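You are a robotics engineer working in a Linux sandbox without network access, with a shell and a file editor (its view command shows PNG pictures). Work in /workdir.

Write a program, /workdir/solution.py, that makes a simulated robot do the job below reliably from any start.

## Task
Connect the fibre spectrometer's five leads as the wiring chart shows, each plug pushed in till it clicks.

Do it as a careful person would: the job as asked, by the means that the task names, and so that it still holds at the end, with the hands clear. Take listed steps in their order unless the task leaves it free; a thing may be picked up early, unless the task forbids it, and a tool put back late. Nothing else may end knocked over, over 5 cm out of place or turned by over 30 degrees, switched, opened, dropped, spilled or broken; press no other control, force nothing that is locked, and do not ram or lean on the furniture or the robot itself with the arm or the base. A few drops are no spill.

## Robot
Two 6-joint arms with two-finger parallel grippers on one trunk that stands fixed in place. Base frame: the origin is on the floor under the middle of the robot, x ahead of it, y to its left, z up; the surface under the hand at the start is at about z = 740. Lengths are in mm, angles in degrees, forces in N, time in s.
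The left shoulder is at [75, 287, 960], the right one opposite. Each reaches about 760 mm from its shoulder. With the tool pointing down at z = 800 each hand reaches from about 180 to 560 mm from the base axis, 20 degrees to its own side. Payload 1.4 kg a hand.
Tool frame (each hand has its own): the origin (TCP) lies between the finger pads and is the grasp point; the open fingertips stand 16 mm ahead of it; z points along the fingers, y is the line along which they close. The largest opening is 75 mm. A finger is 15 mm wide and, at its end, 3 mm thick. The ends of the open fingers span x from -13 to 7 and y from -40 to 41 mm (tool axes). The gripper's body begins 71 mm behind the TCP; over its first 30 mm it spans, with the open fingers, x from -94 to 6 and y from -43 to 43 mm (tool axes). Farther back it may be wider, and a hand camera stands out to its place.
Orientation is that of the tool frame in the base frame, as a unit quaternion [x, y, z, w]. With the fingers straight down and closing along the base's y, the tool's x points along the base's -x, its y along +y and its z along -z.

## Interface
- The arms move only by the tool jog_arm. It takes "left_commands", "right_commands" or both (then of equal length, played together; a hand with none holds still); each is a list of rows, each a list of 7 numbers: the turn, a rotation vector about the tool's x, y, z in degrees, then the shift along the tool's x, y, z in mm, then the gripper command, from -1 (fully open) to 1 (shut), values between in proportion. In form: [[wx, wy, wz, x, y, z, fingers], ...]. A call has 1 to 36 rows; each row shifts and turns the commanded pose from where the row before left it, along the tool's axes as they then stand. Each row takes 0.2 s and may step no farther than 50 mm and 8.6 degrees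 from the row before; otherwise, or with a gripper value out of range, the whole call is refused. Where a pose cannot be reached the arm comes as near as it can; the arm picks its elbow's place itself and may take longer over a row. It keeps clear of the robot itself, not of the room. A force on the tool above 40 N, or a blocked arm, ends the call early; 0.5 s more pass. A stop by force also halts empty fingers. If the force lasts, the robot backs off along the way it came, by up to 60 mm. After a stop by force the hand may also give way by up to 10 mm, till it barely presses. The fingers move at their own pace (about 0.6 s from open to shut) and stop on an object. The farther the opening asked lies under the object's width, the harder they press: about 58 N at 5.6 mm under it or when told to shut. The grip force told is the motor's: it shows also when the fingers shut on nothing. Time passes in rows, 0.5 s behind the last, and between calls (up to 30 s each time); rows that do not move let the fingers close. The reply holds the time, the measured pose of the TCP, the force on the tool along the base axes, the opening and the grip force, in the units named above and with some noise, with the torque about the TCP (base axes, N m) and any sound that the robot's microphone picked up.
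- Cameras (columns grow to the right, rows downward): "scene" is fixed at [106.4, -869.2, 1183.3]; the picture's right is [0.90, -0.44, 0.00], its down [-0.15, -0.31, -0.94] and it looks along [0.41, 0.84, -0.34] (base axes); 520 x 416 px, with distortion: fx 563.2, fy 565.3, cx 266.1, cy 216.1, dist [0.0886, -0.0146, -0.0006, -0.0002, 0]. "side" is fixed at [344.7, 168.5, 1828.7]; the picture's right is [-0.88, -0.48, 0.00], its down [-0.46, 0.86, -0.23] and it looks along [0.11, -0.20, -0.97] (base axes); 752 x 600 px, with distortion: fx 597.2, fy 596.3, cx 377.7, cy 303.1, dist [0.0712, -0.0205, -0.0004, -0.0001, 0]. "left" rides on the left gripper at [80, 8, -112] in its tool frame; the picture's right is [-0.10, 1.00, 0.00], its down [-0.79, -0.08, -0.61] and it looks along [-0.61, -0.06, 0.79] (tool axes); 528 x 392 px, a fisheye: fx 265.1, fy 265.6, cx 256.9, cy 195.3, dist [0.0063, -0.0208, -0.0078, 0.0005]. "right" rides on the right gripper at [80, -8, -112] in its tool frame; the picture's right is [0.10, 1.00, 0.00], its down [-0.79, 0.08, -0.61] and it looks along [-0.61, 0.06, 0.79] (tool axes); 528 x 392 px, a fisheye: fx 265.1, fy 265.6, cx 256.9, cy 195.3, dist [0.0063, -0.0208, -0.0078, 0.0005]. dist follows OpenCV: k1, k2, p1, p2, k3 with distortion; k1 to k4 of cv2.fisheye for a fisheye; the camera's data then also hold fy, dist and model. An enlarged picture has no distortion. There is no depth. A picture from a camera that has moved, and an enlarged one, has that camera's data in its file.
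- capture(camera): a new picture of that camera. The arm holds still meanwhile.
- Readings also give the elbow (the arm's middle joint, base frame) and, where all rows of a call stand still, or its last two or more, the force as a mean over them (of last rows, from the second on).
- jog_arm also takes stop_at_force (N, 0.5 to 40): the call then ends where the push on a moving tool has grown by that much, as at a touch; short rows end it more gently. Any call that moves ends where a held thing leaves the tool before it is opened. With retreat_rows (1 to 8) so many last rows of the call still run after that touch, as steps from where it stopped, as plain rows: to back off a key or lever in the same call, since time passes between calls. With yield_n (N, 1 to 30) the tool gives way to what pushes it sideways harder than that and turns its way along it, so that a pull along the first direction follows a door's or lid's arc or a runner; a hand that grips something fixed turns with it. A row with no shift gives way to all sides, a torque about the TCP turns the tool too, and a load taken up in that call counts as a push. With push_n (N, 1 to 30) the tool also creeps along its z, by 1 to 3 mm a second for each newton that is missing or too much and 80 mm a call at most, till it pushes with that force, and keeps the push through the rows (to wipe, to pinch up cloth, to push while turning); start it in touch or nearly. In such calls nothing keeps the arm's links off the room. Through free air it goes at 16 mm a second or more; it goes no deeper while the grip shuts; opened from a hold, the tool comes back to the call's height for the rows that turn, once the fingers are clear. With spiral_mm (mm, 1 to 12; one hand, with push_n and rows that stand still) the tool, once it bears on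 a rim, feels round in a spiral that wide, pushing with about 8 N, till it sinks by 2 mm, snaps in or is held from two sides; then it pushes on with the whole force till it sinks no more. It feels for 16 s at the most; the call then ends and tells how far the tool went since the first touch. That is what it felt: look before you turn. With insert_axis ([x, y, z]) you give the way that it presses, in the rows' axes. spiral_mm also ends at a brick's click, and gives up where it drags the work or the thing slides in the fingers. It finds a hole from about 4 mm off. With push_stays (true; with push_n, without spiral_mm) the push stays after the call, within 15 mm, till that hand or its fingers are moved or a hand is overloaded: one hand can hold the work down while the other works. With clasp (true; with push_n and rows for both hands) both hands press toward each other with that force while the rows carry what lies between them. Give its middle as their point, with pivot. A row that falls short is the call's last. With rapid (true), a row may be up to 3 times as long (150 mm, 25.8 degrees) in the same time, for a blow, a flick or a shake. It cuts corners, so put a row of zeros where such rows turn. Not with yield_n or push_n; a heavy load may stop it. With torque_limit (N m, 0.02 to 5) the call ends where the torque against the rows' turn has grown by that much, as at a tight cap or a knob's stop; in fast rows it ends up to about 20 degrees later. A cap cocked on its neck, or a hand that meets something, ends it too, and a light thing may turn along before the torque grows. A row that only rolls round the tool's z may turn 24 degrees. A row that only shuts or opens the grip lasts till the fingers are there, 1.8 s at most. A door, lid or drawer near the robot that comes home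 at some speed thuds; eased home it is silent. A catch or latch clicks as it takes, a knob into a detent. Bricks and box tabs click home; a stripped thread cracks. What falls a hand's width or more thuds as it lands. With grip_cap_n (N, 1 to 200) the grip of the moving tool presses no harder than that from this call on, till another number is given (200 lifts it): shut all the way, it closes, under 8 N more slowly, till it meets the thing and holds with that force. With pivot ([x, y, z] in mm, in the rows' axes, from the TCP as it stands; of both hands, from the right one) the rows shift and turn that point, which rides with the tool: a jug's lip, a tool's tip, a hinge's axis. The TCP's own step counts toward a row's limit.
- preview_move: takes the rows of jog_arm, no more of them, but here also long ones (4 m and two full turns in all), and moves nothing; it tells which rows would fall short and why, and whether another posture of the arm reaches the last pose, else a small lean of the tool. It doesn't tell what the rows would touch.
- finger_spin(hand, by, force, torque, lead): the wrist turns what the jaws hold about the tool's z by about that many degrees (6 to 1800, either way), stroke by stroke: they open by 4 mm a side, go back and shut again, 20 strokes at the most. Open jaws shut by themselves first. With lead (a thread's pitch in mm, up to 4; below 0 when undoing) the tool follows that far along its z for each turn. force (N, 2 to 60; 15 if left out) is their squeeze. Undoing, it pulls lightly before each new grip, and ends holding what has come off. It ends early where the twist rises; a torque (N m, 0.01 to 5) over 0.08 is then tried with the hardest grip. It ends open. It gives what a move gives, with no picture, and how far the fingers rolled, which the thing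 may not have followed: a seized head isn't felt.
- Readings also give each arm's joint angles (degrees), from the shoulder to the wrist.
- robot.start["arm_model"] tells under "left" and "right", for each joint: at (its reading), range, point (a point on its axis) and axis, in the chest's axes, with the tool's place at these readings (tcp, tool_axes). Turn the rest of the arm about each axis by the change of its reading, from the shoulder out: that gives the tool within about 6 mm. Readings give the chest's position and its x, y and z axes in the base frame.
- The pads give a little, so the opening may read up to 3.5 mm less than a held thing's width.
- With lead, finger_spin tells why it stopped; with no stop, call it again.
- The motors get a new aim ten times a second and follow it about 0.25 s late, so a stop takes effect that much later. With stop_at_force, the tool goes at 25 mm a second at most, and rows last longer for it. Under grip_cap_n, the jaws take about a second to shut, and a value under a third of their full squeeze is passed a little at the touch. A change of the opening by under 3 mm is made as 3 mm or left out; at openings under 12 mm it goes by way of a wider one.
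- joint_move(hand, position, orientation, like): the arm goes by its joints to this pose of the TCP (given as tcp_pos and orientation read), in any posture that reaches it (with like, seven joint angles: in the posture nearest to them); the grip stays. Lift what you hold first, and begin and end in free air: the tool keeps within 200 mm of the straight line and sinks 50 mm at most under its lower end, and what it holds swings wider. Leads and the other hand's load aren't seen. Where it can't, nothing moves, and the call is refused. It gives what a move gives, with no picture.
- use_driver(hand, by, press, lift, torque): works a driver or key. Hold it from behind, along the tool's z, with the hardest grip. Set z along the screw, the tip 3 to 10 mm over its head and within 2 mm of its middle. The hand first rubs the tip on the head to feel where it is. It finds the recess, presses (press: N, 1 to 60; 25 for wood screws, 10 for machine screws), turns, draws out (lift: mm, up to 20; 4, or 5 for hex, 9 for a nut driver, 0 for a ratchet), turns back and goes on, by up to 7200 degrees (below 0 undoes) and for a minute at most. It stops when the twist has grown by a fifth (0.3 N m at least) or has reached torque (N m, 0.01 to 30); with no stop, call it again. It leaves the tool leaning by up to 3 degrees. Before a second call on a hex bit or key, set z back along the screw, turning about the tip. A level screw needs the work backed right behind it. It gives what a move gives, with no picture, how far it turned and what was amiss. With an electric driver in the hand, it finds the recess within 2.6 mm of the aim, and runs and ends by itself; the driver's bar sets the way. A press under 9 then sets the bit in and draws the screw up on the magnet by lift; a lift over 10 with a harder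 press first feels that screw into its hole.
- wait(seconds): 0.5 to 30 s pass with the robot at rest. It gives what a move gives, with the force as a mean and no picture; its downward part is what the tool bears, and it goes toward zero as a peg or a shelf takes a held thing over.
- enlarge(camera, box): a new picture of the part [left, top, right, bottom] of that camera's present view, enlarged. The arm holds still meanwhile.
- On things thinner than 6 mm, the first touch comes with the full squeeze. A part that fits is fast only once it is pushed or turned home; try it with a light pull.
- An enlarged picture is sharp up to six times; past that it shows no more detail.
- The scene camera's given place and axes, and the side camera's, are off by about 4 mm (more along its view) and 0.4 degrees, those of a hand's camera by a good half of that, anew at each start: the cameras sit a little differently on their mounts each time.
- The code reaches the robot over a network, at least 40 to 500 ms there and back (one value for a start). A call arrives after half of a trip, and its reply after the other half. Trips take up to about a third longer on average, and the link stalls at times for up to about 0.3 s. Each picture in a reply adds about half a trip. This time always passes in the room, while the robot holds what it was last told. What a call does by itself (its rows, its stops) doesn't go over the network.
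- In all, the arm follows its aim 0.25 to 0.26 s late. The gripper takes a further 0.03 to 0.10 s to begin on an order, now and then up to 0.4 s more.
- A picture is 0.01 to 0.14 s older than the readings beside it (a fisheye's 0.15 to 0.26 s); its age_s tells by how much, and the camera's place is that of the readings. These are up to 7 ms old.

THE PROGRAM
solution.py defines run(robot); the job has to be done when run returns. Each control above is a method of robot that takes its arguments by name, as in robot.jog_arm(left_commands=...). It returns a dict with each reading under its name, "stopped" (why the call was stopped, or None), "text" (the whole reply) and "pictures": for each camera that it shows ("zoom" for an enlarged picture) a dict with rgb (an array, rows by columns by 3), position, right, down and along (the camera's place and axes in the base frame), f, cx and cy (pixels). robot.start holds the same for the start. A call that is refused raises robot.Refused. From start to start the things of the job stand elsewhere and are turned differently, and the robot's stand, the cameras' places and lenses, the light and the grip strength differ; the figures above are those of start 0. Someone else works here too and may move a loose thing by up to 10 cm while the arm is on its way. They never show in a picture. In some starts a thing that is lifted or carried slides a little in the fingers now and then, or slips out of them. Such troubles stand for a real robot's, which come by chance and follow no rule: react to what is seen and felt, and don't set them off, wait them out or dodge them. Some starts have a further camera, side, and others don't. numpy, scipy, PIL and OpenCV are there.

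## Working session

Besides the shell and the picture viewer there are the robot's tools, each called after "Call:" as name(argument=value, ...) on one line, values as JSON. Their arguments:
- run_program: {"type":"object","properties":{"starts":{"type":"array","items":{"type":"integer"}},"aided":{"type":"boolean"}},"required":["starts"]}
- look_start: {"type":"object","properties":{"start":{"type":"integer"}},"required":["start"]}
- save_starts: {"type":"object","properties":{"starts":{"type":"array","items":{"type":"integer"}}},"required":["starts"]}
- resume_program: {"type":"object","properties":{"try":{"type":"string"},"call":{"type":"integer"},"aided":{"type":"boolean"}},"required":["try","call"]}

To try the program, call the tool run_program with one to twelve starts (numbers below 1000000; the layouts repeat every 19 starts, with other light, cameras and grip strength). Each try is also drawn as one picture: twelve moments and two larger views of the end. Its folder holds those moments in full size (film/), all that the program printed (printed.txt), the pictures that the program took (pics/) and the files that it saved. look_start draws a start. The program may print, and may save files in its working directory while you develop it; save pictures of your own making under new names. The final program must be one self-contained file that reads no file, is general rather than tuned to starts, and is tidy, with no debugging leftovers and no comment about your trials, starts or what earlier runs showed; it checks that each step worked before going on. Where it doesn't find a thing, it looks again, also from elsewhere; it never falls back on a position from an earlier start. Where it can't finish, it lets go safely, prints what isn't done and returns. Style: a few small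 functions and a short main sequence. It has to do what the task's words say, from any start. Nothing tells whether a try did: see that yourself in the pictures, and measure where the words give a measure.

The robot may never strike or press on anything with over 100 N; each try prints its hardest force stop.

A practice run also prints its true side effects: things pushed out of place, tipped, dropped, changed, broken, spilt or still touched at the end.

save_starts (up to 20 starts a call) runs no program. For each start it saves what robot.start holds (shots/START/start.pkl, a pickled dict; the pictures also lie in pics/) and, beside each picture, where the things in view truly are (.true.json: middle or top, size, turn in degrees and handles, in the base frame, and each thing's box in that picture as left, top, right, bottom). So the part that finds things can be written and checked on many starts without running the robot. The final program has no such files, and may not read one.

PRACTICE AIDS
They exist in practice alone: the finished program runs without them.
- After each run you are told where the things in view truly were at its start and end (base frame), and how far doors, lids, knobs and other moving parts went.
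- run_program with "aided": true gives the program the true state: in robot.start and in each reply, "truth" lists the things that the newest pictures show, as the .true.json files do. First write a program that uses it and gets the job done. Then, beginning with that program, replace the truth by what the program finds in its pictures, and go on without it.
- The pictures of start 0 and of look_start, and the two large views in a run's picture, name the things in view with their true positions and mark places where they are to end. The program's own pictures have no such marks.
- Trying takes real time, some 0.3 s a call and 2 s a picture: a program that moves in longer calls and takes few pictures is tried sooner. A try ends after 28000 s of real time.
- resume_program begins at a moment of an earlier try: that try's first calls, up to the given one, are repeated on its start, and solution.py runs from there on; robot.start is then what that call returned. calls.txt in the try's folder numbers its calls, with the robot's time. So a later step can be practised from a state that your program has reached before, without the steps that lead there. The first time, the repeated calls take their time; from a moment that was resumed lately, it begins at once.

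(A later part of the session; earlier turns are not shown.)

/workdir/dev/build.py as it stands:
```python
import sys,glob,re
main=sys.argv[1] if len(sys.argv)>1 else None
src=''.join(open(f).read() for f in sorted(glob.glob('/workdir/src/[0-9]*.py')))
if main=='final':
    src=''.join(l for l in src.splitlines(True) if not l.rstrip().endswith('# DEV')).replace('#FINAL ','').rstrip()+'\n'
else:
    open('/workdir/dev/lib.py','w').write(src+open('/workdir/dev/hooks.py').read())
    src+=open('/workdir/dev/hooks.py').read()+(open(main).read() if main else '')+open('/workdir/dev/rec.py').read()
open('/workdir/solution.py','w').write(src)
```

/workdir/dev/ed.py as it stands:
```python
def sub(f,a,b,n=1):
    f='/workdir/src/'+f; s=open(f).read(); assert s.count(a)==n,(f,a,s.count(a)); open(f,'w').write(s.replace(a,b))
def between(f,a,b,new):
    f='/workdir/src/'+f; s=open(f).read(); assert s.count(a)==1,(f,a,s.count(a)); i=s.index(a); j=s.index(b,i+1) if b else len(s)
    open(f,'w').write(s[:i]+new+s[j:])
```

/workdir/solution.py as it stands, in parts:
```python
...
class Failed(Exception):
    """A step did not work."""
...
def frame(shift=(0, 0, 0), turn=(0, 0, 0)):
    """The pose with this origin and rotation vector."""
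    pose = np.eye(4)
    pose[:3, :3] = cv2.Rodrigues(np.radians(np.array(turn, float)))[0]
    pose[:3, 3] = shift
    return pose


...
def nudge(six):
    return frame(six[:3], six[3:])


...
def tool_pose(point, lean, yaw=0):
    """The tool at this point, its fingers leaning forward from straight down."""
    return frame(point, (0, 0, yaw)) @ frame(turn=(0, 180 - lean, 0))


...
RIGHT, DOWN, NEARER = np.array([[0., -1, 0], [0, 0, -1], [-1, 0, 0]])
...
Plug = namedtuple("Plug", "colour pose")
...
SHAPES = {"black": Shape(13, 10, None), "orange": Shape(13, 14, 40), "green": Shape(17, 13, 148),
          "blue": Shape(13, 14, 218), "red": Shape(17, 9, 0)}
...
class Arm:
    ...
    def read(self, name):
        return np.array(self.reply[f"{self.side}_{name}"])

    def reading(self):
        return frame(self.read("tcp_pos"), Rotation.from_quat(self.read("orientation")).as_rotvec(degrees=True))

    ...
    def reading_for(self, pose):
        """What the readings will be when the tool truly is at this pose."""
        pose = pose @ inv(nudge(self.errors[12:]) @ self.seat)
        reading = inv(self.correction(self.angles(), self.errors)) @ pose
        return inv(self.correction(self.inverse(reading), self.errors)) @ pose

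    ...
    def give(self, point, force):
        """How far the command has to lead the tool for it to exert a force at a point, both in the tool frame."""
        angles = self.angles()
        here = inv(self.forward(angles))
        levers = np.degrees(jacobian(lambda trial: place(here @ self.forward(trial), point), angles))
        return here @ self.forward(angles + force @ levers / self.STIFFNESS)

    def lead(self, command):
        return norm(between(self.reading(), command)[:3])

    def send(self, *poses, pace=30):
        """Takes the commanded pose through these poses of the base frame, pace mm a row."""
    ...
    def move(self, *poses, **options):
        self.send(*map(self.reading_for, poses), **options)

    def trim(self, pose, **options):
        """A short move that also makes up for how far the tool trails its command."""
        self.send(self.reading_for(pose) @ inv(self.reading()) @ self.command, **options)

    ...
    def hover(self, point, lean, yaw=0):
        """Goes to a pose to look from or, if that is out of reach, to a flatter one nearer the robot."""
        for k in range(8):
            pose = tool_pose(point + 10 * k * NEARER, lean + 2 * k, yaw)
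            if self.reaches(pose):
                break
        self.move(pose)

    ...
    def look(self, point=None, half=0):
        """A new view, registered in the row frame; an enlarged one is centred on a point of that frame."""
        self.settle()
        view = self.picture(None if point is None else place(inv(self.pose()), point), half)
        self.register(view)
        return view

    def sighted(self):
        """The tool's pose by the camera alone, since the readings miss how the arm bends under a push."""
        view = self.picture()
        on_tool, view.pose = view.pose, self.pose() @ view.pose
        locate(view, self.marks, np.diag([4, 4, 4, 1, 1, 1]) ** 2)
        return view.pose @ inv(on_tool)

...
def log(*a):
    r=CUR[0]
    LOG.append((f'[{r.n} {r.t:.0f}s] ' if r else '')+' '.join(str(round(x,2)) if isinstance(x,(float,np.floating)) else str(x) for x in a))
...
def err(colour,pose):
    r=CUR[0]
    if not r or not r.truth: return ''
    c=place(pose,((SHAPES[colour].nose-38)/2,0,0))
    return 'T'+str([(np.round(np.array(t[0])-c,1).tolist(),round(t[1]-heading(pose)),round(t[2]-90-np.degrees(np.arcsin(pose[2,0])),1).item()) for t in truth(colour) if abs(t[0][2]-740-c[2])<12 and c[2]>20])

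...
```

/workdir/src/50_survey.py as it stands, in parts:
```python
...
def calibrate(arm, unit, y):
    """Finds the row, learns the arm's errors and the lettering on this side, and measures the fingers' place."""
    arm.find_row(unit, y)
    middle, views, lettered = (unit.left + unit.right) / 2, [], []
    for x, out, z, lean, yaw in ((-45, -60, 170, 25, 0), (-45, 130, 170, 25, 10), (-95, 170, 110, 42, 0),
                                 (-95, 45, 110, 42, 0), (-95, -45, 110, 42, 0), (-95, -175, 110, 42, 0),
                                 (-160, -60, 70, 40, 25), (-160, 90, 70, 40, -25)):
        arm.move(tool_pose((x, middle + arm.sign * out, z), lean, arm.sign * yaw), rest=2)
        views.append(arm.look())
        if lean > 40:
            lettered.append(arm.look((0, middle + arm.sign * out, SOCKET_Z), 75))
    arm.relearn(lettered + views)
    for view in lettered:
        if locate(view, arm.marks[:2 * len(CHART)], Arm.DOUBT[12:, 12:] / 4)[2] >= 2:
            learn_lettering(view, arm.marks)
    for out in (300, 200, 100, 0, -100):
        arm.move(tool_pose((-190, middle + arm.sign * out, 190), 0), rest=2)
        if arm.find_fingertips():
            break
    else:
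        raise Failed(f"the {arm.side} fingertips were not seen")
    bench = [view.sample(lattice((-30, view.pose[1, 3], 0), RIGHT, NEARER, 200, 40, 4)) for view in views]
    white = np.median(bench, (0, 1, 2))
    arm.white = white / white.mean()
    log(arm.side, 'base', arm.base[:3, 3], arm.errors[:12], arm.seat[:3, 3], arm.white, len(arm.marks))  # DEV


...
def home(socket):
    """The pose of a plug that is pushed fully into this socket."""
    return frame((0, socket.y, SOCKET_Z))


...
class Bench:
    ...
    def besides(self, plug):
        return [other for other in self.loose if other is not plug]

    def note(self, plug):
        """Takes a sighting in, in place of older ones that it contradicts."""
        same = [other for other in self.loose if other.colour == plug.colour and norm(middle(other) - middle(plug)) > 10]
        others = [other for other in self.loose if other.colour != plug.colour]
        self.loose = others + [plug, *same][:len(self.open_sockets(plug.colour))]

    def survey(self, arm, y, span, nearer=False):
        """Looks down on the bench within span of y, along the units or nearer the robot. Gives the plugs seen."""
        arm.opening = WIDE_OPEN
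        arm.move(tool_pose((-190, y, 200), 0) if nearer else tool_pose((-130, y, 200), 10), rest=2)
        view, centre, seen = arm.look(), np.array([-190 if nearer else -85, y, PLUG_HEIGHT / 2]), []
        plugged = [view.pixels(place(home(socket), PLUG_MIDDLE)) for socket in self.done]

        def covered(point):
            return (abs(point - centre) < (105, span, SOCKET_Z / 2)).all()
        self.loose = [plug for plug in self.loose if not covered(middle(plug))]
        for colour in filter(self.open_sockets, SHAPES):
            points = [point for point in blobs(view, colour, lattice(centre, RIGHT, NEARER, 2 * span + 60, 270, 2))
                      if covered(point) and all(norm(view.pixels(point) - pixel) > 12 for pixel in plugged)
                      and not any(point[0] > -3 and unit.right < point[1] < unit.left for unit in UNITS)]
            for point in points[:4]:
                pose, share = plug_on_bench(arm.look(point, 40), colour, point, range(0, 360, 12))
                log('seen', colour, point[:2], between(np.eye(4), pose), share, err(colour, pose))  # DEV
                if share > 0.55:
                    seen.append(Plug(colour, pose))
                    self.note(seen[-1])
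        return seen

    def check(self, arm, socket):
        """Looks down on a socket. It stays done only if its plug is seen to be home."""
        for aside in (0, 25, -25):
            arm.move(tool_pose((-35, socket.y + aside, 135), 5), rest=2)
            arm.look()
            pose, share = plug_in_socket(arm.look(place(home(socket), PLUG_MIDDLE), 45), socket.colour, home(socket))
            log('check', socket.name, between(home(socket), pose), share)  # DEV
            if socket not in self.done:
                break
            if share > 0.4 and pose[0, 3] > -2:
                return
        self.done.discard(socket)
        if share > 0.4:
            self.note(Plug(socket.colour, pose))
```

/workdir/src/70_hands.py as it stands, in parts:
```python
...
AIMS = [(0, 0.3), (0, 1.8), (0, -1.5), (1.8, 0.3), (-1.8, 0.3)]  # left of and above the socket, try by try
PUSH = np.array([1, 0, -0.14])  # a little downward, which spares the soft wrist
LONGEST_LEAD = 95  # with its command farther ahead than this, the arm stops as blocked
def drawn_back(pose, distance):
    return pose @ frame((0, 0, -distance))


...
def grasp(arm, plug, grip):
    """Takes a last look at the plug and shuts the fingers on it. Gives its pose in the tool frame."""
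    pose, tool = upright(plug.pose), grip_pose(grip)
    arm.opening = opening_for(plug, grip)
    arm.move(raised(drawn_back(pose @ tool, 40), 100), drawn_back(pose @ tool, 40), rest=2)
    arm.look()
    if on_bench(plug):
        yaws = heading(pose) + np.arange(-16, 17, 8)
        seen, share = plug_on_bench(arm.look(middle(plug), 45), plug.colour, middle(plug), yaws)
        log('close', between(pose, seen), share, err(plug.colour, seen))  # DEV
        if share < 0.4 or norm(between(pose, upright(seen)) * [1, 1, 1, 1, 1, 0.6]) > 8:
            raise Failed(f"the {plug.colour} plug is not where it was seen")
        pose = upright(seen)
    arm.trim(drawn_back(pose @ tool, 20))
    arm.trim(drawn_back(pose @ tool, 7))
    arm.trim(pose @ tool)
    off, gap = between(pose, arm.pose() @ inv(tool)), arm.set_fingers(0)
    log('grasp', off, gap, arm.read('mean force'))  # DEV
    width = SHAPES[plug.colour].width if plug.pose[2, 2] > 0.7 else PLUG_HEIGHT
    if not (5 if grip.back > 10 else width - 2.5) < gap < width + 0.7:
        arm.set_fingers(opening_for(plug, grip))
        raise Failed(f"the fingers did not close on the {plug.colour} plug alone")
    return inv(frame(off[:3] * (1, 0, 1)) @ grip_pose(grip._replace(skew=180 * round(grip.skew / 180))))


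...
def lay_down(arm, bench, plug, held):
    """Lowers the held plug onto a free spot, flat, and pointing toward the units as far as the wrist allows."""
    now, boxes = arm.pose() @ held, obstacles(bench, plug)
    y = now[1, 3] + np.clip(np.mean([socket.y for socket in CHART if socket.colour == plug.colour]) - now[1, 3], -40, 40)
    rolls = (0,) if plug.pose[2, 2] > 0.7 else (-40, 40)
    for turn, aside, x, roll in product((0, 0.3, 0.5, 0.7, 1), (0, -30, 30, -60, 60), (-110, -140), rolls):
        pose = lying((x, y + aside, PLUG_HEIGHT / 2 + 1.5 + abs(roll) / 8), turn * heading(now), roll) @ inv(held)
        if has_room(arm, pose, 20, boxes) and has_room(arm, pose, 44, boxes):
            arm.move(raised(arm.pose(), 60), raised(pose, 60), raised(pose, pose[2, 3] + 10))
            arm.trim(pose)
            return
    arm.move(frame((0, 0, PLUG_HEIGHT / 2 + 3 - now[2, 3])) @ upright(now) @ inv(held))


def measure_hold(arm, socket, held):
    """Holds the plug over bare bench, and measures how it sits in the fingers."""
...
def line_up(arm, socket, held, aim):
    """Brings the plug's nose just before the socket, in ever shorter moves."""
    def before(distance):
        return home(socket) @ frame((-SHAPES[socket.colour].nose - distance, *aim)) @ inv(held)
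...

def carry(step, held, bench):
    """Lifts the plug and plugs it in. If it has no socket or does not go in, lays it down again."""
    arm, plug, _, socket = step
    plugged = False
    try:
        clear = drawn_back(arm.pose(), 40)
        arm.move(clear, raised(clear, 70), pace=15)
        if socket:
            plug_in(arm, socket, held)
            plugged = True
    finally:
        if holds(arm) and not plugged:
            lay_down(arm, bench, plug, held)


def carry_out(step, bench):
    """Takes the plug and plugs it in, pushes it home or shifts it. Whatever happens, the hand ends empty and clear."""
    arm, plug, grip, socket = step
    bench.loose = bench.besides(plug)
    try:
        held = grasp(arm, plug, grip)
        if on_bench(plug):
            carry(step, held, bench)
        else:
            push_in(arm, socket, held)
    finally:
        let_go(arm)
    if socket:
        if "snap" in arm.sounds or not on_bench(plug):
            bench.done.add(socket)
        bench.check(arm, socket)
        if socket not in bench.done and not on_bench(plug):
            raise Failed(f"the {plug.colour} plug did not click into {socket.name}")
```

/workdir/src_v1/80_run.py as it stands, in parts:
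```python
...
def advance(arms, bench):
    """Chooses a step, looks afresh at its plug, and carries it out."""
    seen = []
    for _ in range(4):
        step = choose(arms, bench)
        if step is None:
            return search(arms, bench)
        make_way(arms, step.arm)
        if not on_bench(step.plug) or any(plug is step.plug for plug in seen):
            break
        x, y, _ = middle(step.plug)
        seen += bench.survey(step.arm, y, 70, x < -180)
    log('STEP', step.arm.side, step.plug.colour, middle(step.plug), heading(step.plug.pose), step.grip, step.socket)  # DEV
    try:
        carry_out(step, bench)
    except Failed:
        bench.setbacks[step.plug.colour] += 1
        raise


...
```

Call:
run_program(starts=[1,3,4,7,10,15], aided=true)

```text
start 1: the program ran to its end; ended at 6 s after 4 calls; force stops 0; side effects: none; picture: runs/014_start1/film.png
truly, at the start (base frame, mm): power lead middle [393.0, 442.0, 743.0]; black plug middle [504.0, 504.0, 746.0], turned -83.0 degrees; black plug middle [516.0, 409.0, 746.0], turned -83.0 degrees; fibre lead middle [376.0, 132.0, 743.0]; orange plug middle [501.0, 166.0, 746.0], turned -96.0 degrees; orange plug middle [490.0, 71.0, 746.0], turned -96.0 degrees; shutter lead middle [280.0, 21.0, 742.0]; green plug middle [409.0, 20.0, 746.0], turned -112.0 degrees; green plug middle [373.0, -69.0, 747.0], turned -112.0 degrees; fibre lead middle [372.0, -108.0, 743.0]; blue plug middle [477.0, -65.0, 746.0], turned -77.0 degrees; blue plug middle [498.0, -158.0, 746.0], turned -77.0 degrees; data lead middle [384.0, -268.0, 743.0]; red plug middle [510.0, -253.0, 746.0], turned -106.0 degrees; red plug middle [484.0, -346.0, 746.0], turned -106.0 degrees
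truly, at the end (base frame, mm): power lead middle [393.0, 442.0, 743.0]; black plug middle [504.0, 504.0, 746.0], turned -83.0 degrees; black plug middle [516.0, 409.0, 746.0], turned -83.0 degrees; fibre lead middle [376.0, 132.0, 743.0]; orange plug middle [501.0, 166.0, 746.0], turned -96.0 degrees; orange plug middle [490.0, 71.0, 746.0], turned -96.0 degrees; shutter lead middle [280.0, 21.0, 742.0]; green plug middle [409.0, 20.0, 746.0], turned -112.0 degrees; green plug middle [373.0, -69.0, 747.0], turned -112.0 degrees; fibre lead middle [372.0, -108.0, 743.0]; blue plug middle [477.0, -65.0, 746.0], turned -77.0 degrees; blue plug middle [498.0, -158.0, 746.0], turned -77.0 degrees; data lead middle [384.0, -268.0, 743.0]; red plug middle [510.0, -253.0, 746.0], turned -106.0 degrees; red plug middle [484.0, -346.0, 746.0], turned -106.0 degrees
CRASH ^^^^^^^^^^^^^
  File "solution.py", line 1069, in get_bearings
    calibrate(make_way(arms, left), UNITS[1], 180)
    ~~~~~~~~~^^^^^^^^^^^^^^^^^^^^^^^^^^^^^^^^^^^^^
  File "solution.py", line 668, in calibrate
    arm.move(tool_pose((x, middle + arm.sign * out, z), lean, arm.sign * yaw), rest=2)
    ~~~~~~~~^^^^^^^^^^^^^^^^^^^^^^^^^^^^^^^^^^^^^^^^^^^^^^^^^^^^^^^^^^^^^^^^^^^^^^^^^^
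  File "solution.py", line 534, in move
    self.send(*map(self.reading_for, poses), **options)
    ~~~~~~~~~^^^^^^^^^^^^^^^^^^^^^^^^^^^^^^^^^^^^^^^^^^
TypeError: Arm.send() got an unexpected keyword argument 'rest'

start 3: the program ran to its end; ended at 8 s after 4 calls; force stops 0; side effects: none; picture: runs/014_start3/film.png
truly, at the start (base frame, mm): power lead middle [280.0, 371.0, 742.0]; black plug middle [375.0, 455.0, 746.0], turned -72.0 degrees; black plug middle [406.0, 364.0, 746.0], turned -73.0 degrees; fibre lead middle [257.0, 262.0, 741.0]; orange plug middle [387.0, 262.0, 746.0], turned -108.0 degrees; orange plug middle [350.0, 175.0, 746.0], turned -112.0 degrees; shutter lead middle [325.0, -3.0, 743.0]; green plug middle [412.0, 92.0, 746.0], turned -65.0 degrees; green plug middle [453.0, 5.0, 746.0], turned -65.0 degrees; fibre lead middle [324.0, -84.0, 743.0]; blue plug middle [453.0, -72.0, 747.0], turned -105.0 degrees; blue plug middle [425.0, -164.0, 746.0], turned -106.0 degrees; data lead middle [412.0, -231.0, 743.0]; red plug middle [537.0, -214.0, 746.0], turned -105.0 degrees; red plug middle [513.0, -307.0, 746.0], turned -105.0 degrees
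truly, at the end (base frame, mm): power lead middle [280.0, 371.0, 742.0]; black plug middle [375.0, 455.0, 746.0], turned -72.0 degrees; black plug middle [406.0, 364.0, 746.0], turned -73.0 degrees; fibre lead middle [257.0, 262.0, 741.0]; orange plug middle [387.0, 262.0, 746.0], turned -108.0 degrees; orange plug middle [350.0, 175.0, 746.0], turned -112.0 degrees; shutter lead middle [325.0, -3.0, 743.0]; green plug middle [412.0, 92.0, 746.0], turned -65.0 degrees; green plug middle [453.0, 5.0, 746.0], turned -65.0 degrees; fibre lead middle [324.0, -84.0, 743.0]; blue plug middle [453.0, -72.0, 747.0], turned -105.0 degrees; blue plug middle [425.0, -164.0, 746.0], turned -106.0 degrees; data lead middle [412.0, -231.0, 743.0]; red plug middle [537.0, -214.0, 746.0], turned -105.0 degrees; red plug middle [513.0, -307.0, 746.0], turned -105.0 degrees
CRASH ^^^^^^^^^^^^^
  File "solution.py", line 1069, in get_bearings
    calibrate(make_way(arms, left), UNITS[1], 180)
    ~~~~~~~~~^^^^^^^^^^^^^^^^^^^^^^^^^^^^^^^^^^^^^
  File "solution.py", line 668, in calibrate
    arm.move(tool_pose((x, middle + arm.sign * out, z), lean, arm.sign * yaw), rest=2)
    ~~~~~~~~^^^^^^^^^^^^^^^^^^^^^^^^^^^^^^^^^^^^^^^^^^^^^^^^^^^^^^^^^^^^^^^^^^^^^^^^^^
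  File "solution.py", line 534, in move
    self.send(*map(self.reading_for, poses), **options)
    ~~~~~~~~~^^^^^^^^^^^^^^^^^^^^^^^^^^^^^^^^^^^^^^^^^^
TypeError: Arm.send() got an unexpected keyword argument 'rest'

start 4: the program ran to its end; ended at 7 s after 4 calls; force stops 0; side effects: none; picture: runs/014_start4/film.png
truly, at the start (base frame, mm): power lead middle [368.0, 423.0, 743.0]; black plug middle [493.0, 401.0, 746.0], turned -122.0 degrees; black plug middle [442.0, 320.0, 746.0], turned -122.0 degrees; fibre lead middle [317.0, 106.0, 743.0]; orange plug middle [446.0, 130.0, 746.0], turned -101.0 degrees; orange plug middle [422.0, 35.0, 746.0], turned -100.0 degrees; shutter lead middle [372.0, 56.0, 743.0]; green plug middle [495.0, 91.0, 746.0], turned -95.0 degrees; green plug middle [486.0, -4.0, 746.0], turned -95.0 degrees; fibre lead middle [416.0, -80.0, 743.0]; blue plug middle [544.0, -66.0, 746.0], turned -106.0 degrees; blue plug middle [519.0, -159.0, 746.0], turned -106.0 degrees; data lead middle [404.0, -287.0, 743.0]; red plug middle [526.0, -252.0, 746.0], turned -97.0 degrees; red plug middle [515.0, -348.0, 746.0], turned -97.0 degrees
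truly, at the end (base frame, mm): power lead middle [368.0, 423.0, 743.0]; black plug middle [493.0, 401.0, 746.0], turned -122.0 degrees; black plug middle [442.0, 320.0, 746.0], turned -122.0 degrees; fibre lead middle [317.0, 106.0, 743.0]; orange plug middle [446.0, 130.0, 746.0], turned -101.0 degrees; orange plug middle [422.0, 35.0, 746.0], turned -100.0 degrees; shutter lead middle [372.0, 56.0, 743.0]; green plug middle [495.0, 91.0, 746.0], turned -95.0 degrees; green plug middle [486.0, -4.0, 746.0], turned -95.0 degrees; fibre lead middle [416.0, -80.0, 743.0]; blue plug middle [544.0, -66.0, 746.0], turned -106.0 degrees; blue plug middle [519.0, -159.0, 746.0], turned -106.0 degrees; data lead middle [404.0, -287.0, 743.0]; red plug middle [526.0, -252.0, 746.0], turned -97.0 degrees; red plug middle [515.0, -348.0, 746.0], turned -97.0 degrees
CRASH ^^^^^^^^^^^^^
  File "solution.py", line 1069, in get_bearings
    calibrate(make_way(arms, left), UNITS[1], 180)
    ~~~~~~~~~^^^^^^^^^^^^^^^^^^^^^^^^^^^^^^^^^^^^^
  File "solution.py", line 668, in calibrate
    arm.move(tool_pose((x, middle + arm.sign * out, z), lean, arm.sign * yaw), rest=2)
    ~~~~~~~~^^^^^^^^^^^^^^^^^^^^^^^^^^^^^^^^^^^^^^^^^^^^^^^^^^^^^^^^^^^^^^^^^^^^^^^^^^
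  File "solution.py", line 534, in move
    self.send(*map(self.reading_for, poses), **options)
    ~~~~~~~~~^^^^^^^^^^^^^^^^^^^^^^^^^^^^^^^^^^^^^^^^^^
TypeError: Arm.send() got an unexpected keyword argument 'rest'

start 7: the program ran to its end; ended at 7 s after 4 calls; force stops 0; side effects: none; picture: runs/014_start7/film.png
truly, at the start (base frame, mm): power lead middle [382.0, 413.0, 743.0]; black plug middle [505.0, 381.0, 746.0], turned -127.0 degrees; black plug middle [447.0, 304.0, 746.0], turned -127.0 degrees; fibre lead middle [285.0, 102.0, 742.0]; orange plug middle [400.0, 162.0, 746.0], turned -84.0 degrees; orange plug middle [409.0, 66.0, 746.0], turned -84.0 degrees; shutter lead middle [321.0, -26.0, 743.0]; green plug middle [449.0, -12.0, 746.0], turned -105.0 degrees; green plug middle [424.0, -104.0, 746.0], turned -105.0 degrees; fibre lead middle [413.0, -309.0, 742.0]; blue plug middle [511.0, -242.0, 746.0], turned -67.0 degrees; blue plug middle [548.0, -330.0, 746.0], turned -67.0 degrees; data lead middle [362.0, -411.0, 743.0]; red plug middle [483.0, -372.0, 746.0], turned -95.0 degrees; red plug middle [475.0, -468.0, 746.0], turned -95.0 degrees
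truly, at the end (base frame, mm): power lead middle [382.0, 413.0, 743.0]; black plug middle [505.0, 381.0, 746.0], turned -127.0 degrees; black plug middle [447.0, 304.0, 746.0], turned -127.0 degrees; fibre lead middle [285.0, 102.0, 742.0]; orange plug middle [400.0, 162.0, 746.0], turned -84.0 degrees; orange plug middle [409.0, 66.0, 746.0], turned -84.0 degrees; shutter lead middle [321.0, -26.0, 743.0]; green plug middle [449.0, -12.0, 746.0], turned -105.0 degrees; green plug middle [424.0, -104.0, 746.0], turned -105.0 degrees; fibre lead middle [413.0, -309.0, 742.0]; blue plug middle [511.0, -242.0, 746.0], turned -67.0 degrees; blue plug middle [548.0, -330.0, 746.0], turned -67.0 degrees; data lead middle [362.0, -411.0, 743.0]; red plug middle [483.0, -372.0, 746.0], turned -95.0 degrees; red plug middle [475.0, -468.0, 746.0], turned -95.0 degrees
CRASH ^^^^^^^^^^^^^
  File "solution.py", line 1069, in get_bearings
    calibrate(make_way(arms, left), UNITS[1], 180)
    ~~~~~~~~~^^^^^^^^^^^^^^^^^^^^^^^^^^^^^^^^^^^^^
  File "solution.py", line 668, in calibrate
    arm.move(tool_pose((x, middle + arm.sign * out, z), lean, arm.sign * yaw), rest=2)
    ~~~~~~~~^^^^^^^^^^^^^^^^^^^^^^^^^^^^^^^^^^^^^^^^^^^^^^^^^^^^^^^^^^^^^^^^^^^^^^^^^^
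  File "solution.py", line 534, in move
    self.send(*map(self.reading_for, poses), **options)
    ~~~~~~~~~^^^^^^^^^^^^^^^^^^^^^^^^^^^^^^^^^^^^^^^^^^
TypeError: Arm.send() got an unexpected keyword argument 'rest'

start 10: the program ran to its end; ended at 7 s after 4 calls; force stops 0; side effects: none; picture: runs/014_start10/film.png
truly, at the start (base frame, mm): power lead middle [395.0, 266.0, 743.0]; black plug middle [458.0, 376.0, 746.0], turned -52.0 degrees; black plug middle [517.0, 301.0, 746.0], turned -52.0 degrees; fibre lead middle [341.0, 192.0, 743.0]; orange plug middle [443.0, 271.0, 746.0], turned -74.0 degrees; orange plug middle [469.0, 179.0, 746.0], turned -74.0 degrees; shutter lead middle [420.0, 80.0, 743.0]; green plug middle [549.0, 84.0, 746.0], turned -110.0 degrees; green plug middle [517.0, -6.0, 746.0], turned -110.0 degrees; fibre lead middle [393.0, -53.0, 743.0]; blue plug middle [519.0, -83.0, 746.0], turned -125.0 degrees; blue plug middle [464.0, -162.0, 746.0], turned -125.0 degrees; data lead middle [312.0, -291.0, 743.0]; red plug middle [424.0, -232.0, 746.0], turned -84.0 degrees; red plug middle [433.0, -327.0, 746.0], turned -84.0 degrees
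truly, at the end (base frame, mm): power lead middle [395.0, 266.0, 743.0]; black plug middle [458.0, 376.0, 746.0], turned -52.0 degrees; black plug middle [517.0, 301.0, 746.0], turned -52.0 degrees; fibre lead middle [341.0, 192.0, 743.0]; orange plug middle [443.0, 271.0, 746.0], turned -74.0 degrees; orange plug middle [469.0, 179.0, 746.0], turned -74.0 degrees; shutter lead middle [420.0, 80.0, 743.0]; green plug middle [549.0, 84.0, 746.0], turned -110.0 degrees; green plug middle [517.0, -6.0, 746.0], turned -110.0 degrees; fibre lead middle [393.0, -53.0, 743.0]; blue plug middle [519.0, -83.0, 746.0], turned -125.0 degrees; blue plug middle [464.0, -162.0, 746.0], turned -125.0 degrees; data lead middle [312.0, -291.0, 743.0]; red plug middle [424.0, -232.0, 746.0], turned -84.0 degrees; red plug middle [433.0, -327.0, 746.0], turned -84.0 degrees
CRASH ^^^^^^^^^^^^^
  File "solution.py", line 1069, in get_bearings
    calibrate(make_way(arms, left), UNITS[1], 180)
    ~~~~~~~~~^^^^^^^^^^^^^^^^^^^^^^^^^^^^^^^^^^^^^
  File "solution.py", line 668, in calibrate
    arm.move(tool_pose((x, middle + arm.sign * out, z), lean, arm.sign * yaw), rest=2)
    ~~~~~~~~^^^^^^^^^^^^^^^^^^^^^^^^^^^^^^^^^^^^^^^^^^^^^^^^^^^^^^^^^^^^^^^^^^^^^^^^^^
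  File "solution.py", line 534, in move
    self.send(*map(self.reading_for, poses), **options)
    ~~~~~~~~~^^^^^^^^^^^^^^^^^^^^^^^^^^^^^^^^^^^^^^^^^^
TypeError: Arm.send() got an unexpected keyword argument 'rest'

start 15: the program ran to its end; ended at 8 s after 4 calls; force stops 0; side effects: none; picture: runs/014_start15/film.png
truly, at the start (base frame, mm): power lead middle [294.0, 145.0, 743.0]; black plug middle [414.0, 187.0, 746.0], turned -93.0 degrees; black plug middle [409.0, 92.0, 746.0], turned -93.0 degrees; fibre lead middle [286.0, -31.0, 743.0]; orange plug middle [385.0, 52.0, 746.0], turned -72.0 degrees; orange plug middle [415.0, -40.0, 746.0], turned -72.0 degrees; shutter lead middle [258.0, -105.0, 744.0]; green plug middle [345.0, -14.0, 746.0], turned -65.0 degrees; green plug middle [389.0, -98.0, 746.0], turned -66.0 degrees; fibre lead middle [308.0, -200.0, 743.0]; blue plug middle [427.0, -155.0, 746.0], turned -88.0 degrees; blue plug middle [429.0, -251.0, 746.0], turned -89.0 degrees; data lead middle [265.0, -386.0, 743.0]; red plug middle [392.0, -375.0, 746.0], turned -107.0 degrees; red plug middle [363.0, -467.0, 746.0], turned -107.0 degrees
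truly, at the end (base frame, mm): power lead middle [294.0, 145.0, 743.0]; black plug middle [414.0, 187.0, 746.0], turned -93.0 degrees; black plug middle [409.0, 92.0, 746.0], turned -93.0 degrees; fibre lead middle [286.0, -31.0, 743.0]; orange plug middle [385.0, 52.0, 746.0], turned -72.0 degrees; orange plug middle [415.0, -40.0, 746.0], turned -72.0 degrees; shutter lead middle [258.0, -105.0, 744.0]; green plug middle [345.0, -14.0, 746.0], turned -65.0 degrees; green plug middle [389.0, -98.0, 746.0], turned -66.0 degrees; fibre lead middle [308.0, -200.0, 743.0]; blue plug middle [427.0, -155.0, 746.0], turned -88.0 degrees; blue plug middle [429.0, -251.0, 746.0], turned -89.0 degrees; data lead middle [265.0, -386.0, 743.0]; red plug middle [392.0, -375.0, 746.0], turned -107.0 degrees; red plug middle [363.0, -467.0, 746.0], turned -107.0 degrees
CRASH ^^^^^^^^^^^^^
  File "solution.py", line 1069, in get_bearings
    calibrate(make_way(arms, left), UNITS[1], 180)
    ~~~~~~~~~^^^^^^^^^^^^^^^^^^^^^^^^^^^^^^^^^^^^^
  File "solution.py", line 668, in calibrate
    arm.move(tool_pose((x, middle + arm.sign * out, z), lean, arm.sign * yaw), rest=2)
    ~~~~~~~~^^^^^^^^^^^^^^^^^^^^^^^^^^^^^^^^^^^^^^^^^^^^^^^^^^^^^^^^^^^^^^^^^^^^^^^^^^
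  File "solution.py", line 534, in move
    self.send(*map(self.reading_for, poses), **options)
    ~~~~~~~~~^^^^^^^^^^^^^^^^^^^^^^^^^^^^^^^^^^^^^^^^^^
TypeError: Arm.send() got an unexpected keyword argument 'rest'
```

```bash
cd /workdir && grep -n "rest=" src/*.py | cut -c1-90; grep -n "def hover\|def settle\|out of reach" src/*.py; ls runs | tail -8; python3 -m pyflakes --version 2>&1 | head -1
```

```text
src/50_survey.py:20:        arm.move(tool_pose((x, middle + arm.sign * out, z), lean, arm.
src/50_survey.py:29:        arm.move(tool_pose((-190, middle + arm.sign * out, 190), 0), r
src/50_survey.py:79:        arm.move(tool_pose((-190, y, 200), 0) if nearer else tool_pose
src/50_survey.py:101:            arm.move(tool_pose((-35, socket.y + aside, 135), 5), rest
src/70_hands.py:24:    arm.move(raised(drawn_back(pose @ tool, 40), 100), drawn_back(pose 
src/70_hands.py:70:        arm.move(tool_pose((x, socket.y + aside, 72), 5), rest=2)
src/70_hands.py:84:    arm.move(before(45), before(22), rest=2)
src/70_hands.py:103:        arm.send(pushing, pace=10, rest=2)
src/70_hands.py:110:    arm.send(command(spot, force / 2), command(spot, force / 15), pace
src/40_arm.py:114:            if self.reply["stopped"] or "out of reach" in self.reply["text"]:
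src/40_arm.py:136:    def hover(self, point, lean, yaw=0):
src/40_arm.py:137:        """Goes to a pose to look from or, if that is out of reach, to a flatter one nearer the robot."""
src/40_arm.py:144:    def settle(self):
013_start0
013_start27
014_start1
014_start10
014_start15
014_start3
014_start4
014_start7
python3.13: No module named pyflakes
```

```bash
cd /workdir/dev && python3 - <<'E'
from ed import *
S='50_survey.py'
sub(S,'arm.move(tool_pose((x, middle + arm.sign * out, z), lean, arm.sign * yaw), rest=2)','arm.hover((x, middle + arm.sign * out, z), lean, arm.sign * yaw)')
sub(S,'arm.move(tool_pose((-190, middle + arm.sign * out, 190), 0), rest=2)','arm.hover((-190, middle + arm.sign * out, 190), 0)')
sub(S,'arm.move(tool_pose((-190, y, 200), 0) if nearer else tool_pose((-130, y, 200), 10), rest=2)','arm.hover((-190 if nearer else -130, y, 200), 0 if nearer else 10)')
sub(S,'arm.move(tool_pose((-35, socket.y + aside, 135), 5), rest=2)','arm.hover((-40, socket.y + aside, 115), 22)')
sub(S,'PLUG_MIDDLE), 45), socket.colour','PLUG_MIDDLE), 60), socket.colour')
H='70_hands.py'
sub(H,'drawn_back(pose @ tool, 40), rest=2)','drawn_back(pose @ tool, 40))')
sub(H,'arm.move(tool_pose((x, socket.y + aside, 72), 5), rest=2)','arm.hover((x, socket.y + aside, 72), 5)')
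between(H,'    arm.move(before(45)','def carry(','''    arm.move(before(45), before(22))
    arm.look()
    arm.trim(before(14))
    arm.trim(before(9))
    arm.look(home(socket)[:3, 3], 75)
    arm.trim(before(5))
    arm.trim(before(2))


def push_in(arm, socket, held, spot):
    """From this spot before the socket, pushes straight and ever harder till the click, then eases off.

    Tells whether the plug sits in the socket.
    """
    entered, trail = -SHAPES[socket.colour].nose / 2, inv(arm.reading()) @ arm.command

    def command(ahead, force):
        pose = home(socket) @ frame(spot - ahead * NEARER) @ inv(held)
        return arm.reading_for(pose) @ trail @ arm.give(held[:3, 3], held[:3, :3] @ PUSH * force)
    for force in range(0, 34, 3):
        if arm.lead(command(2, force)) > LONGEST_LEAD or (force > 15 and spot[0] < entered) or norm(spot[1:]) > 4:
            break
        arm.send(command(2, force), pace=10)
        off = between(home(socket), arm.sighted() @ held)  # DEV
        spot = off[:3]  # DEV
        #FINAL spot = between(home(socket), arm.sighted() @ held)[:3]
        log('F', force, off, arm.read('mean force'), round(arm.lead(arm.command)), err(socket.colour, home(socket) @ nudge(off)))  # DEV
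        if "snap" in arm.sounds or norm(arm.read("mean force")) > 33:
            break
    arm.send(command(0, force / 2), command(0, force / 15), pace=12)
    log('eased', arm.read('mean force'))  # DEV
    return "snap" in arm.sounds or (spot[0] > entered and norm(spot[1:]) < 4)


def plug_in(arm, socket, held):
    for aim in AIMS:
        held = measure_hold(arm, socket, held)
        line_up(arm, socket, held, aim)
        try:
            if push_in(arm, socket, held, (0.5 - SHAPES[socket.colour].nose, *aim)):
                return
        except Failed:
            if "snap" in arm.sounds:
                return
        arm.trim(frame(40 * NEARER) @ arm.pose(), pace=8)
    raise Failed(f"the {socket.colour} plug did not go into {socket.name}")


''')
sub(H,'''    bench.loose = bench.besides(plug)
    try:
        held = grasp(arm, plug, grip)
''','''    try:
        held = grasp(arm, plug, grip)
        bench.loose, arm.sounds = bench.besides(plug), ""
''')
sub(H,'            push_in(arm, socket, held)\n','            push_in(arm, socket, held, between(home(socket), plug.pose)[:3])\n')
sub(H,'''            arm.trim(pose)
            return
''','''            arm.trim(pose)
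            return bench.note(Plug(plug.colour, pose @ held))
''')
sub('80_run.py','''        bench.setbacks[step.plug.colour] += 1
''','''        bench.setbacks[step.plug.colour] += 1
        bench.survey(step.arm, step.arm.pose()[1, 3], 130)
''')
E
cat > lint.py <<'E'
import ast,sys,builtins,symtable,collections
p=sys.argv[1] if len(sys.argv)>1 else '/workdir/solution.py'
s=open(p).read(); t=ast.parse(s); top=symtable.symtable(s,p,'exec')
G={x.get_name() for x in top.get_symbols() if x.is_assigned() or x.is_imported() or x.is_namespace()}|set(dir(builtins)); used=set()
def walk(tb):
    for x in tb.get_symbols():
        if x.is_global() and x.is_referenced():
            used.add(x.get_name())
            if x.get_name() not in G: print('undefined',tb.get_name(),x.get_name())
    for c in tb.get_children(): walk(c)
walk(top)
defs=collections.defaultdict(list)
for n in ast.walk(t):
    if isinstance(n,ast.FunctionDef): defs[n.name].append(n)
attrs={n.attr for n in ast.walk(t) if isinstance(n,ast.Attribute)}|{n.id for n in ast.walk(t) if isinstance(n,ast.Name) and isinstance(n.ctx,ast.Load)}
print('unused',sorted((G-set(dir(builtins))|set(defs))-used-attrs-{'run','__init__','__getattr__'}))
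for n in ast.walk(t):
    if isinstance(n,ast.Call) and not any(isinstance(a,ast.Starred) for a in n.args):
        name=getattr(n.func,'id',None) or (n.func.attr if isinstance(n.func,ast.Attribute) and ast.unparse(n.func.value).split('.')[0] not in('np','cv2') else None)
        if len(defs.get(name,[]))==1:
            a=defs[name][0].args; names=[x.arg for x in a.args if x.arg not in('self','s')]; kw=[k.arg for k in n.keywords if k.arg]
            if (len(n.args)>len(names) and not a.vararg) or len(n.args)+len([k for k in kw if k in names])<len(names)-len(a.defaults) or (not a.kwarg and any(k not in names+[x.arg for x in a.kwonlyargs] for k in kw)): print('args',n.lineno,name)
for i,l in enumerate(s.splitlines(),1):
    if len(l)>120 and not l.endswith('# DEV') and 'LOG' not in s: print('long',i,len(l))
E
cd ..; grep -n "rest=" src/*.py; python3 dev/build.py && python3 dev/lint.py; rm -rf runs/014_*/pics
```

```text
unused []
```

Call:
run_program(starts=[1,3,4,7,10,15], aided=true)

```text
start 1: the program ran to its end; ended at 828 s after 710 calls; force stops 0; side effects: none; picture: runs/015_start1/film.png
truly, at the start (base frame, mm): power lead middle [393.0, 442.0, 743.0]; black plug middle [504.0, 504.0, 746.0], turned -83.0 degrees; black plug middle [516.0, 409.0, 746.0], turned -83.0 degrees; fibre lead middle [376.0, 132.0, 743.0]; orange plug middle [501.0, 166.0, 746.0], turned -96.0 degrees; orange plug middle [490.0, 71.0, 746.0], turned -96.0 degrees; shutter lead middle [280.0, 21.0, 742.0]; green plug middle [409.0, 20.0, 746.0], turned -112.0 degrees; green plug middle [373.0, -69.0, 747.0], turned -112.0 degrees; fibre lead middle [372.0, -108.0, 743.0]; blue plug middle [477.0, -65.0, 746.0], turned -77.0 degrees; blue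 plug middle [498.0, -158.0, 746.0], turned -77.0 degrees; data lead middle [384.0, -268.0, 743.0]; red plug middle [510.0, -253.0, 746.0], turned -106.0 degrees; red plug middle [484.0, -346.0, 746.0], turned -106.0 degrees
truly, at the end (base frame, mm): power lead middle [392.0, 369.0, 751.0]; black plug middle [539.0, 395.0, 780.0], turned -90.0 degrees; black plug middle [458.0, 368.0, 746.0], turned -49.0 degrees; fibre lead middle [427.0, 163.0, 758.0]; orange plug middle [543.0, 235.0, 780.0], turned -90.0 degrees; orange plug middle [543.0, 85.0, 780.0], turned -90.0 degrees; shutter lead middle [453.0, 74.0, 770.0]; green plug middle [542.0, -65.0, 780.0], turned -90.0 degrees; green plug middle [542.0, 180.0, 780.0], turned -90.0 degrees; fibre lead middle [431.0, -25.0, 757.0]; blue plug middle [541.0, 31.0, 780.0], turned -90.0 degrees; blue plug middle [542.0, -120.0, 780.0], turned -90.0 degrees; data lead middle [425.0, -225.0, 758.0]; red plug middle [540.0, -175.0, 780.0], turned -90.0 degrees; red plug middle [539.0, -285.0, 780.0], turned -91.0 degrees
Not done: the black plug is not in light source POWER.
9 of 10 plugs are in.

start 3: the program ran to its end; ended at 1075 s after 722 calls; force stops 0; side effects: none; picture: runs/015_start3/film.png
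truly, at the start (base frame, mm): power lead middle [280.0, 371.0, 742.0]; black plug middle [375.0, 455.0, 746.0], turned -72.0 degrees; black plug middle [406.0, 364.0, 746.0], turned -73.0 degrees; fibre lead middle [257.0, 262.0, 741.0]; orange plug middle [387.0, 262.0, 746.0], turned -108.0 degrees; orange plug middle [350.0, 175.0, 746.0], turned -112.0 degrees; shutter lead middle [325.0, -3.0, 743.0]; green plug middle [412.0, 92.0, 746.0], turned -65.0 degrees; green plug middle [453.0, 5.0, 746.0], turned -65.0 degrees; fibre lead middle [324.0, -84.0, 743.0]; blue plug middle [453.0, -72.0, 747.0], turned -105.0 degrees; blue plug middle [425.0, -164.0, 746.0], turned -106.0 degrees; data lead middle [412.0, -231.0, 743.0]; red plug middle [537.0, -214.0, 746.0], turned -105.0 degrees; red plug middle [513.0, -307.0, 746.0], turned -105.0 degrees
truly, at the end (base frame, mm): power lead middle [443.0, 326.0, 760.0]; black plug middle [541.0, 290.0, 780.0], turned -90.0 degrees; black plug middle [541.0, 395.0, 780.0], turned -89.0 degrees; fibre lead middle [423.0, 295.0, 750.0]; orange plug middle [543.0, 235.0, 780.0], turned -90.0 degrees; orange plug middle [355.0, 167.0, 746.0], turned 169.0 degrees; shutter lead middle [437.0, 61.0, 756.0]; green plug middle [542.0, 180.0, 780.0], turned -89.0 degrees; green plug middle [541.0, -65.0, 780.0], turned -90.0 degrees; fibre lead middle [431.0, -53.0, 754.0]; blue plug middle [543.0, 31.0, 780.0], turned -90.0 degrees; blue plug middle [542.0, -120.0, 780.0], turned -90.0 degrees; data lead middle [426.0, -234.0, 758.0]; red plug middle [540.0, -175.0, 780.0], turned -90.0 degrees; red plug middle [540.0, -285.0, 780.0], turned -90.0 degrees
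Trying again: the blue plug is not where it was seen.
Trying again: the orange plug is not where it was seen.
Trying again: the orange plug is not where it was seen.
Trying again: the orange plug is not where it was seen.
Trying again: the left arm could not finish a move.
Trying again: the orange plug is not where it was seen.
Trying again: the orange plug is not where it was seen.
Trying again: the orange plug is not where it was seen.
Not done: the orange plug is not in sample sphere IN.
9 of 10 plugs are in.

start 4: the program ran to its end; ended at 648 s after 578 calls; force stops 0; side effects: none; picture: runs/015_start4/film.png
truly, at the start (base frame, mm): power lead middle [368.0, 423.0, 743.0]; black plug middle [493.0, 401.0, 746.0], turned -122.0 degrees; black plug middle [442.0, 320.0, 746.0], turned -122.0 degrees; fibre lead middle [317.0, 106.0, 743.0]; orange plug middle [446.0, 130.0, 746.0], turned -101.0 degrees; orange plug middle [422.0, 35.0, 746.0], turned -100.0 degrees; shutter lead middle [372.0, 56.0, 743.0]; green plug middle [495.0, 91.0, 746.0], turned -95.0 degrees; green plug middle [486.0, -4.0, 746.0], turned -95.0 degrees; fibre lead middle [416.0, -80.0, 743.0]; blue plug middle [544.0, -66.0, 746.0], turned -106.0 degrees; blue plug middle [519.0, -159.0, 746.0], turned -106.0 degrees; data lead middle [404.0, -287.0, 743.0]; red plug middle [526.0, -252.0, 746.0], turned -97.0 degrees; red plug middle [515.0, -348.0, 746.0], turned -97.0 degrees
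truly, at the end (base frame, mm): power lead middle [425.0, 288.0, 759.0]; black plug middle [540.0, 345.0, 780.0], turned -89.0 degrees; black plug middle [540.0, 240.0, 780.0], turned -90.0 degrees; fibre lead middle [427.0, 111.0, 758.0]; orange plug middle [543.0, 185.0, 780.0], turned -90.0 degrees; orange plug middle [542.0, 35.0, 780.0], turned -90.0 degrees; shutter lead middle [438.0, 4.0, 757.0]; green plug middle [542.0, 130.0, 780.0], turned -90.0 degrees; green plug middle [542.0, -115.0, 780.0], turned -90.0 degrees; fibre lead middle [428.0, -97.0, 757.0]; blue plug middle [543.0, -19.0, 780.0], turned -90.0 degrees; blue plug middle [543.0, -170.0, 780.0], turned -90.0 degrees; data lead middle [425.0, -285.0, 758.0]; red plug middle [540.0, -225.0, 780.0], turned -90.0 degrees; red plug middle [539.0, -335.0, 780.0], turned -90.0 degrees
10 of 10 plugs are in.

start 7: the program ran to its end; ended at 637 s after 590 calls; force stops 0; side effects: none; picture: runs/015_start7/film.png
truly, at the start (base frame, mm): power lead middle [382.0, 413.0, 743.0]; black plug middle [505.0, 381.0, 746.0], turned -127.0 degrees; black plug middle [447.0, 304.0, 746.0], turned -127.0 degrees; fibre lead middle [285.0, 102.0, 742.0]; orange plug middle [400.0, 162.0, 746.0], turned -84.0 degrees; orange plug middle [409.0, 66.0, 746.0], turned -84.0 degrees; shutter lead middle [321.0, -26.0, 743.0]; green plug middle [449.0, -12.0, 746.0], turned -105.0 degrees; green plug middle [424.0, -104.0, 746.0], turned -105.0 degrees; fibre lead middle [413.0, -309.0, 742.0]; blue plug middle [511.0, -242.0, 746.0], turned -67.0 degrees; blue plug middle [548.0, -330.0, 746.0], turned -67.0 degrees; data lead middle [362.0, -411.0, 743.0]; red plug middle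 [483.0, -372.0, 746.0], turned -95.0 degrees; red plug middle [475.0, -468.0, 746.0], turned -95.0 degrees
truly, at the end (base frame, mm): power lead middle [425.0, 239.0, 758.0]; black plug middle [540.0, 295.0, 780.0], turned -90.0 degrees; black plug middle [541.0, 190.0, 780.0], turned -90.0 degrees; fibre lead middle [427.0, 56.0, 758.0]; orange plug middle [543.0, 135.0, 780.0], turned -90.0 degrees; orange plug middle [543.0, -15.0, 780.0], turned -90.0 degrees; shutter lead middle [438.0, -46.0, 757.0]; green plug middle [542.0, 80.0, 780.0], turned -90.0 degrees; green plug middle [542.0, -165.0, 780.0], turned -90.0 degrees; fibre lead middle [429.0, -142.0, 755.0]; blue plug middle [543.0, -69.0, 780.0], turned -90.0 degrees; blue plug middle [542.0, -220.0, 780.0], turned -90.0 degrees; data lead middle [439.0, -291.0, 756.0]; red plug middle [540.0, -275.0, 780.0], turned -90.0 degrees; red plug middle [540.0, -385.0, 780.0], turned -90.0 degrees
10 of 10 plugs are in.

start 10: the program ran to its end; ended at 962 s after 842 calls; force stops 0; side effects: none; picture: runs/015_start10/film.png
truly, at the start (base frame, mm): power lead middle [395.0, 266.0, 743.0]; black plug middle [458.0, 376.0, 746.0], turned -52.0 degrees; black plug middle [517.0, 301.0, 746.0], turned -52.0 degrees; fibre lead middle [341.0, 192.0, 743.0]; orange plug middle [443.0, 271.0, 746.0], turned -74.0 degrees; orange plug middle [469.0, 179.0, 746.0], turned -74.0 degrees; shutter lead middle [420.0, 80.0, 743.0]; green plug middle [549.0, 84.0, 746.0], turned -110.0 degrees; green plug middle [517.0, -6.0, 746.0], turned -110.0 degrees; fibre lead middle [393.0, -53.0, 743.0]; blue plug middle [519.0, -83.0, 746.0], turned -125.0 degrees; blue plug middle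 [464.0, -162.0, 746.0], turned -125.0 degrees; data lead middle [312.0, -291.0, 743.0]; red plug middle [424.0, -232.0, 746.0], turned -84.0 degrees; red plug middle [433.0, -327.0, 746.0], turned -84.0 degrees
truly, at the end (base frame, mm): power lead middle [425.0, 295.0, 758.0]; black plug middle [540.0, 345.0, 780.0], turned -90.0 degrees; black plug middle [541.0, 240.0, 780.0], turned -90.0 degrees; fibre lead middle [427.0, 107.0, 758.0]; orange plug middle [543.0, 185.0, 780.0], turned -90.0 degrees; orange plug middle [543.0, 35.0, 780.0], turned -90.0 degrees; shutter lead middle [439.0, 11.0, 756.0]; green plug middle [542.0, 130.0, 780.0], turned -89.0 degrees; green plug middle [542.0, -115.0, 780.0], turned -90.0 degrees; fibre lead middle [427.0, -98.0, 758.0]; blue plug middle [543.0, -19.0, 780.0], turned -90.0 degrees; blue plug middle [543.0, -170.0, 780.0], turned -90.0 degrees; data lead middle [425.0, -285.0, 758.0]; red plug middle [540.0, -225.0, 780.0], turned -90.0 degrees; red plug middle [540.0, -335.0, 780.0], turned -89.0 degrees
Trying again: the right arm could not finish a move.
Trying again: the right arm could not finish a move.
10 of 10 plugs are in.

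start 15: the program ran to its end; ended at 37 s after 27 calls; force stops 0; side effects: none; picture: runs/015_start15/film.png
truly, at the start (base frame, mm): power lead middle [294.0, 145.0, 743.0]; black plug middle [414.0, 187.0, 746.0], turned -93.0 degrees; black plug middle [409.0, 92.0, 746.0], turned -93.0 degrees; fibre lead middle [286.0, -31.0, 743.0]; orange plug middle [385.0, 52.0, 746.0], turned -72.0 degrees; orange plug middle [415.0, -40.0, 746.0], turned -72.0 degrees; shutter lead middle [258.0, -105.0, 744.0]; green plug middle [345.0, -14.0, 746.0], turned -65.0 degrees; green plug middle [389.0, -98.0, 746.0], turned -66.0 degrees; fibre lead middle [308.0, -200.0, 743.0]; blue plug middle [427.0, -155.0, 746.0], turned -88.0 degrees; blue plug middle [429.0, -251.0, 746.0], turned -89.0 degrees; data lead middle [265.0, -386.0, 743.0]; red plug middle [392.0, -375.0, 746.0], turned -107.0 degrees; red plug middle [363.0, -467.0, 746.0], turned -107.0 degrees
truly, at the end (base frame, mm): power lead middle [294.0, 145.0, 743.0]; black plug middle [414.0, 187.0, 746.0], turned -93.0 degrees; black plug middle [409.0, 92.0, 746.0], turned -93.0 degrees; fibre lead middle [286.0, -31.0, 743.0]; orange plug middle [385.0, 52.0, 746.0], turned -72.0 degrees; orange plug middle [415.0, -40.0, 746.0], turned -72.0 degrees; shutter lead middle [258.0, -105.0, 744.0]; green plug middle [345.0, -14.0, 746.0], turned -65.0 degrees; green plug middle [389.0, -98.0, 746.0], turned -66.0 degrees; fibre lead middle [308.0, -200.0, 743.0]; blue plug middle [427.0, -155.0, 746.0], turned -88.0 degrees; blue plug middle [429.0, -251.0, 746.0], turned -89.0 degrees; data lead middle [265.0, -386.0, 743.0]; red plug middle [392.0, -375.0, 746.0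], turned -107.0 degrees; red plug middle [363.0, -467.0, 746.0], turned -107.0 degrees; wiring chart middle [726.0, -136.0, 916.0], turned -91.0 degrees
Stopped: the left arm could not finish a move.
Not done: the black plug is not in power unit OUT.
Not done: the black plug is not in light source POWER.
Not done: the orange plug is not in light source LIGHT.
Not done: the orange plug is not in sample sphere IN.
Not done: the green plug is not in light source SHUTTER.
Not done: the green plug is not in spectrometer SYNC.
Not done: the blue plug is not in sample sphere OUT.
Not done: the blue plug is not in spectrometer FIBRE.
Not done: the red plug is not in spectrometer DATA.
Not done: the red plug is not in mini computer DATA.
0 of 10 plugs are in.
```

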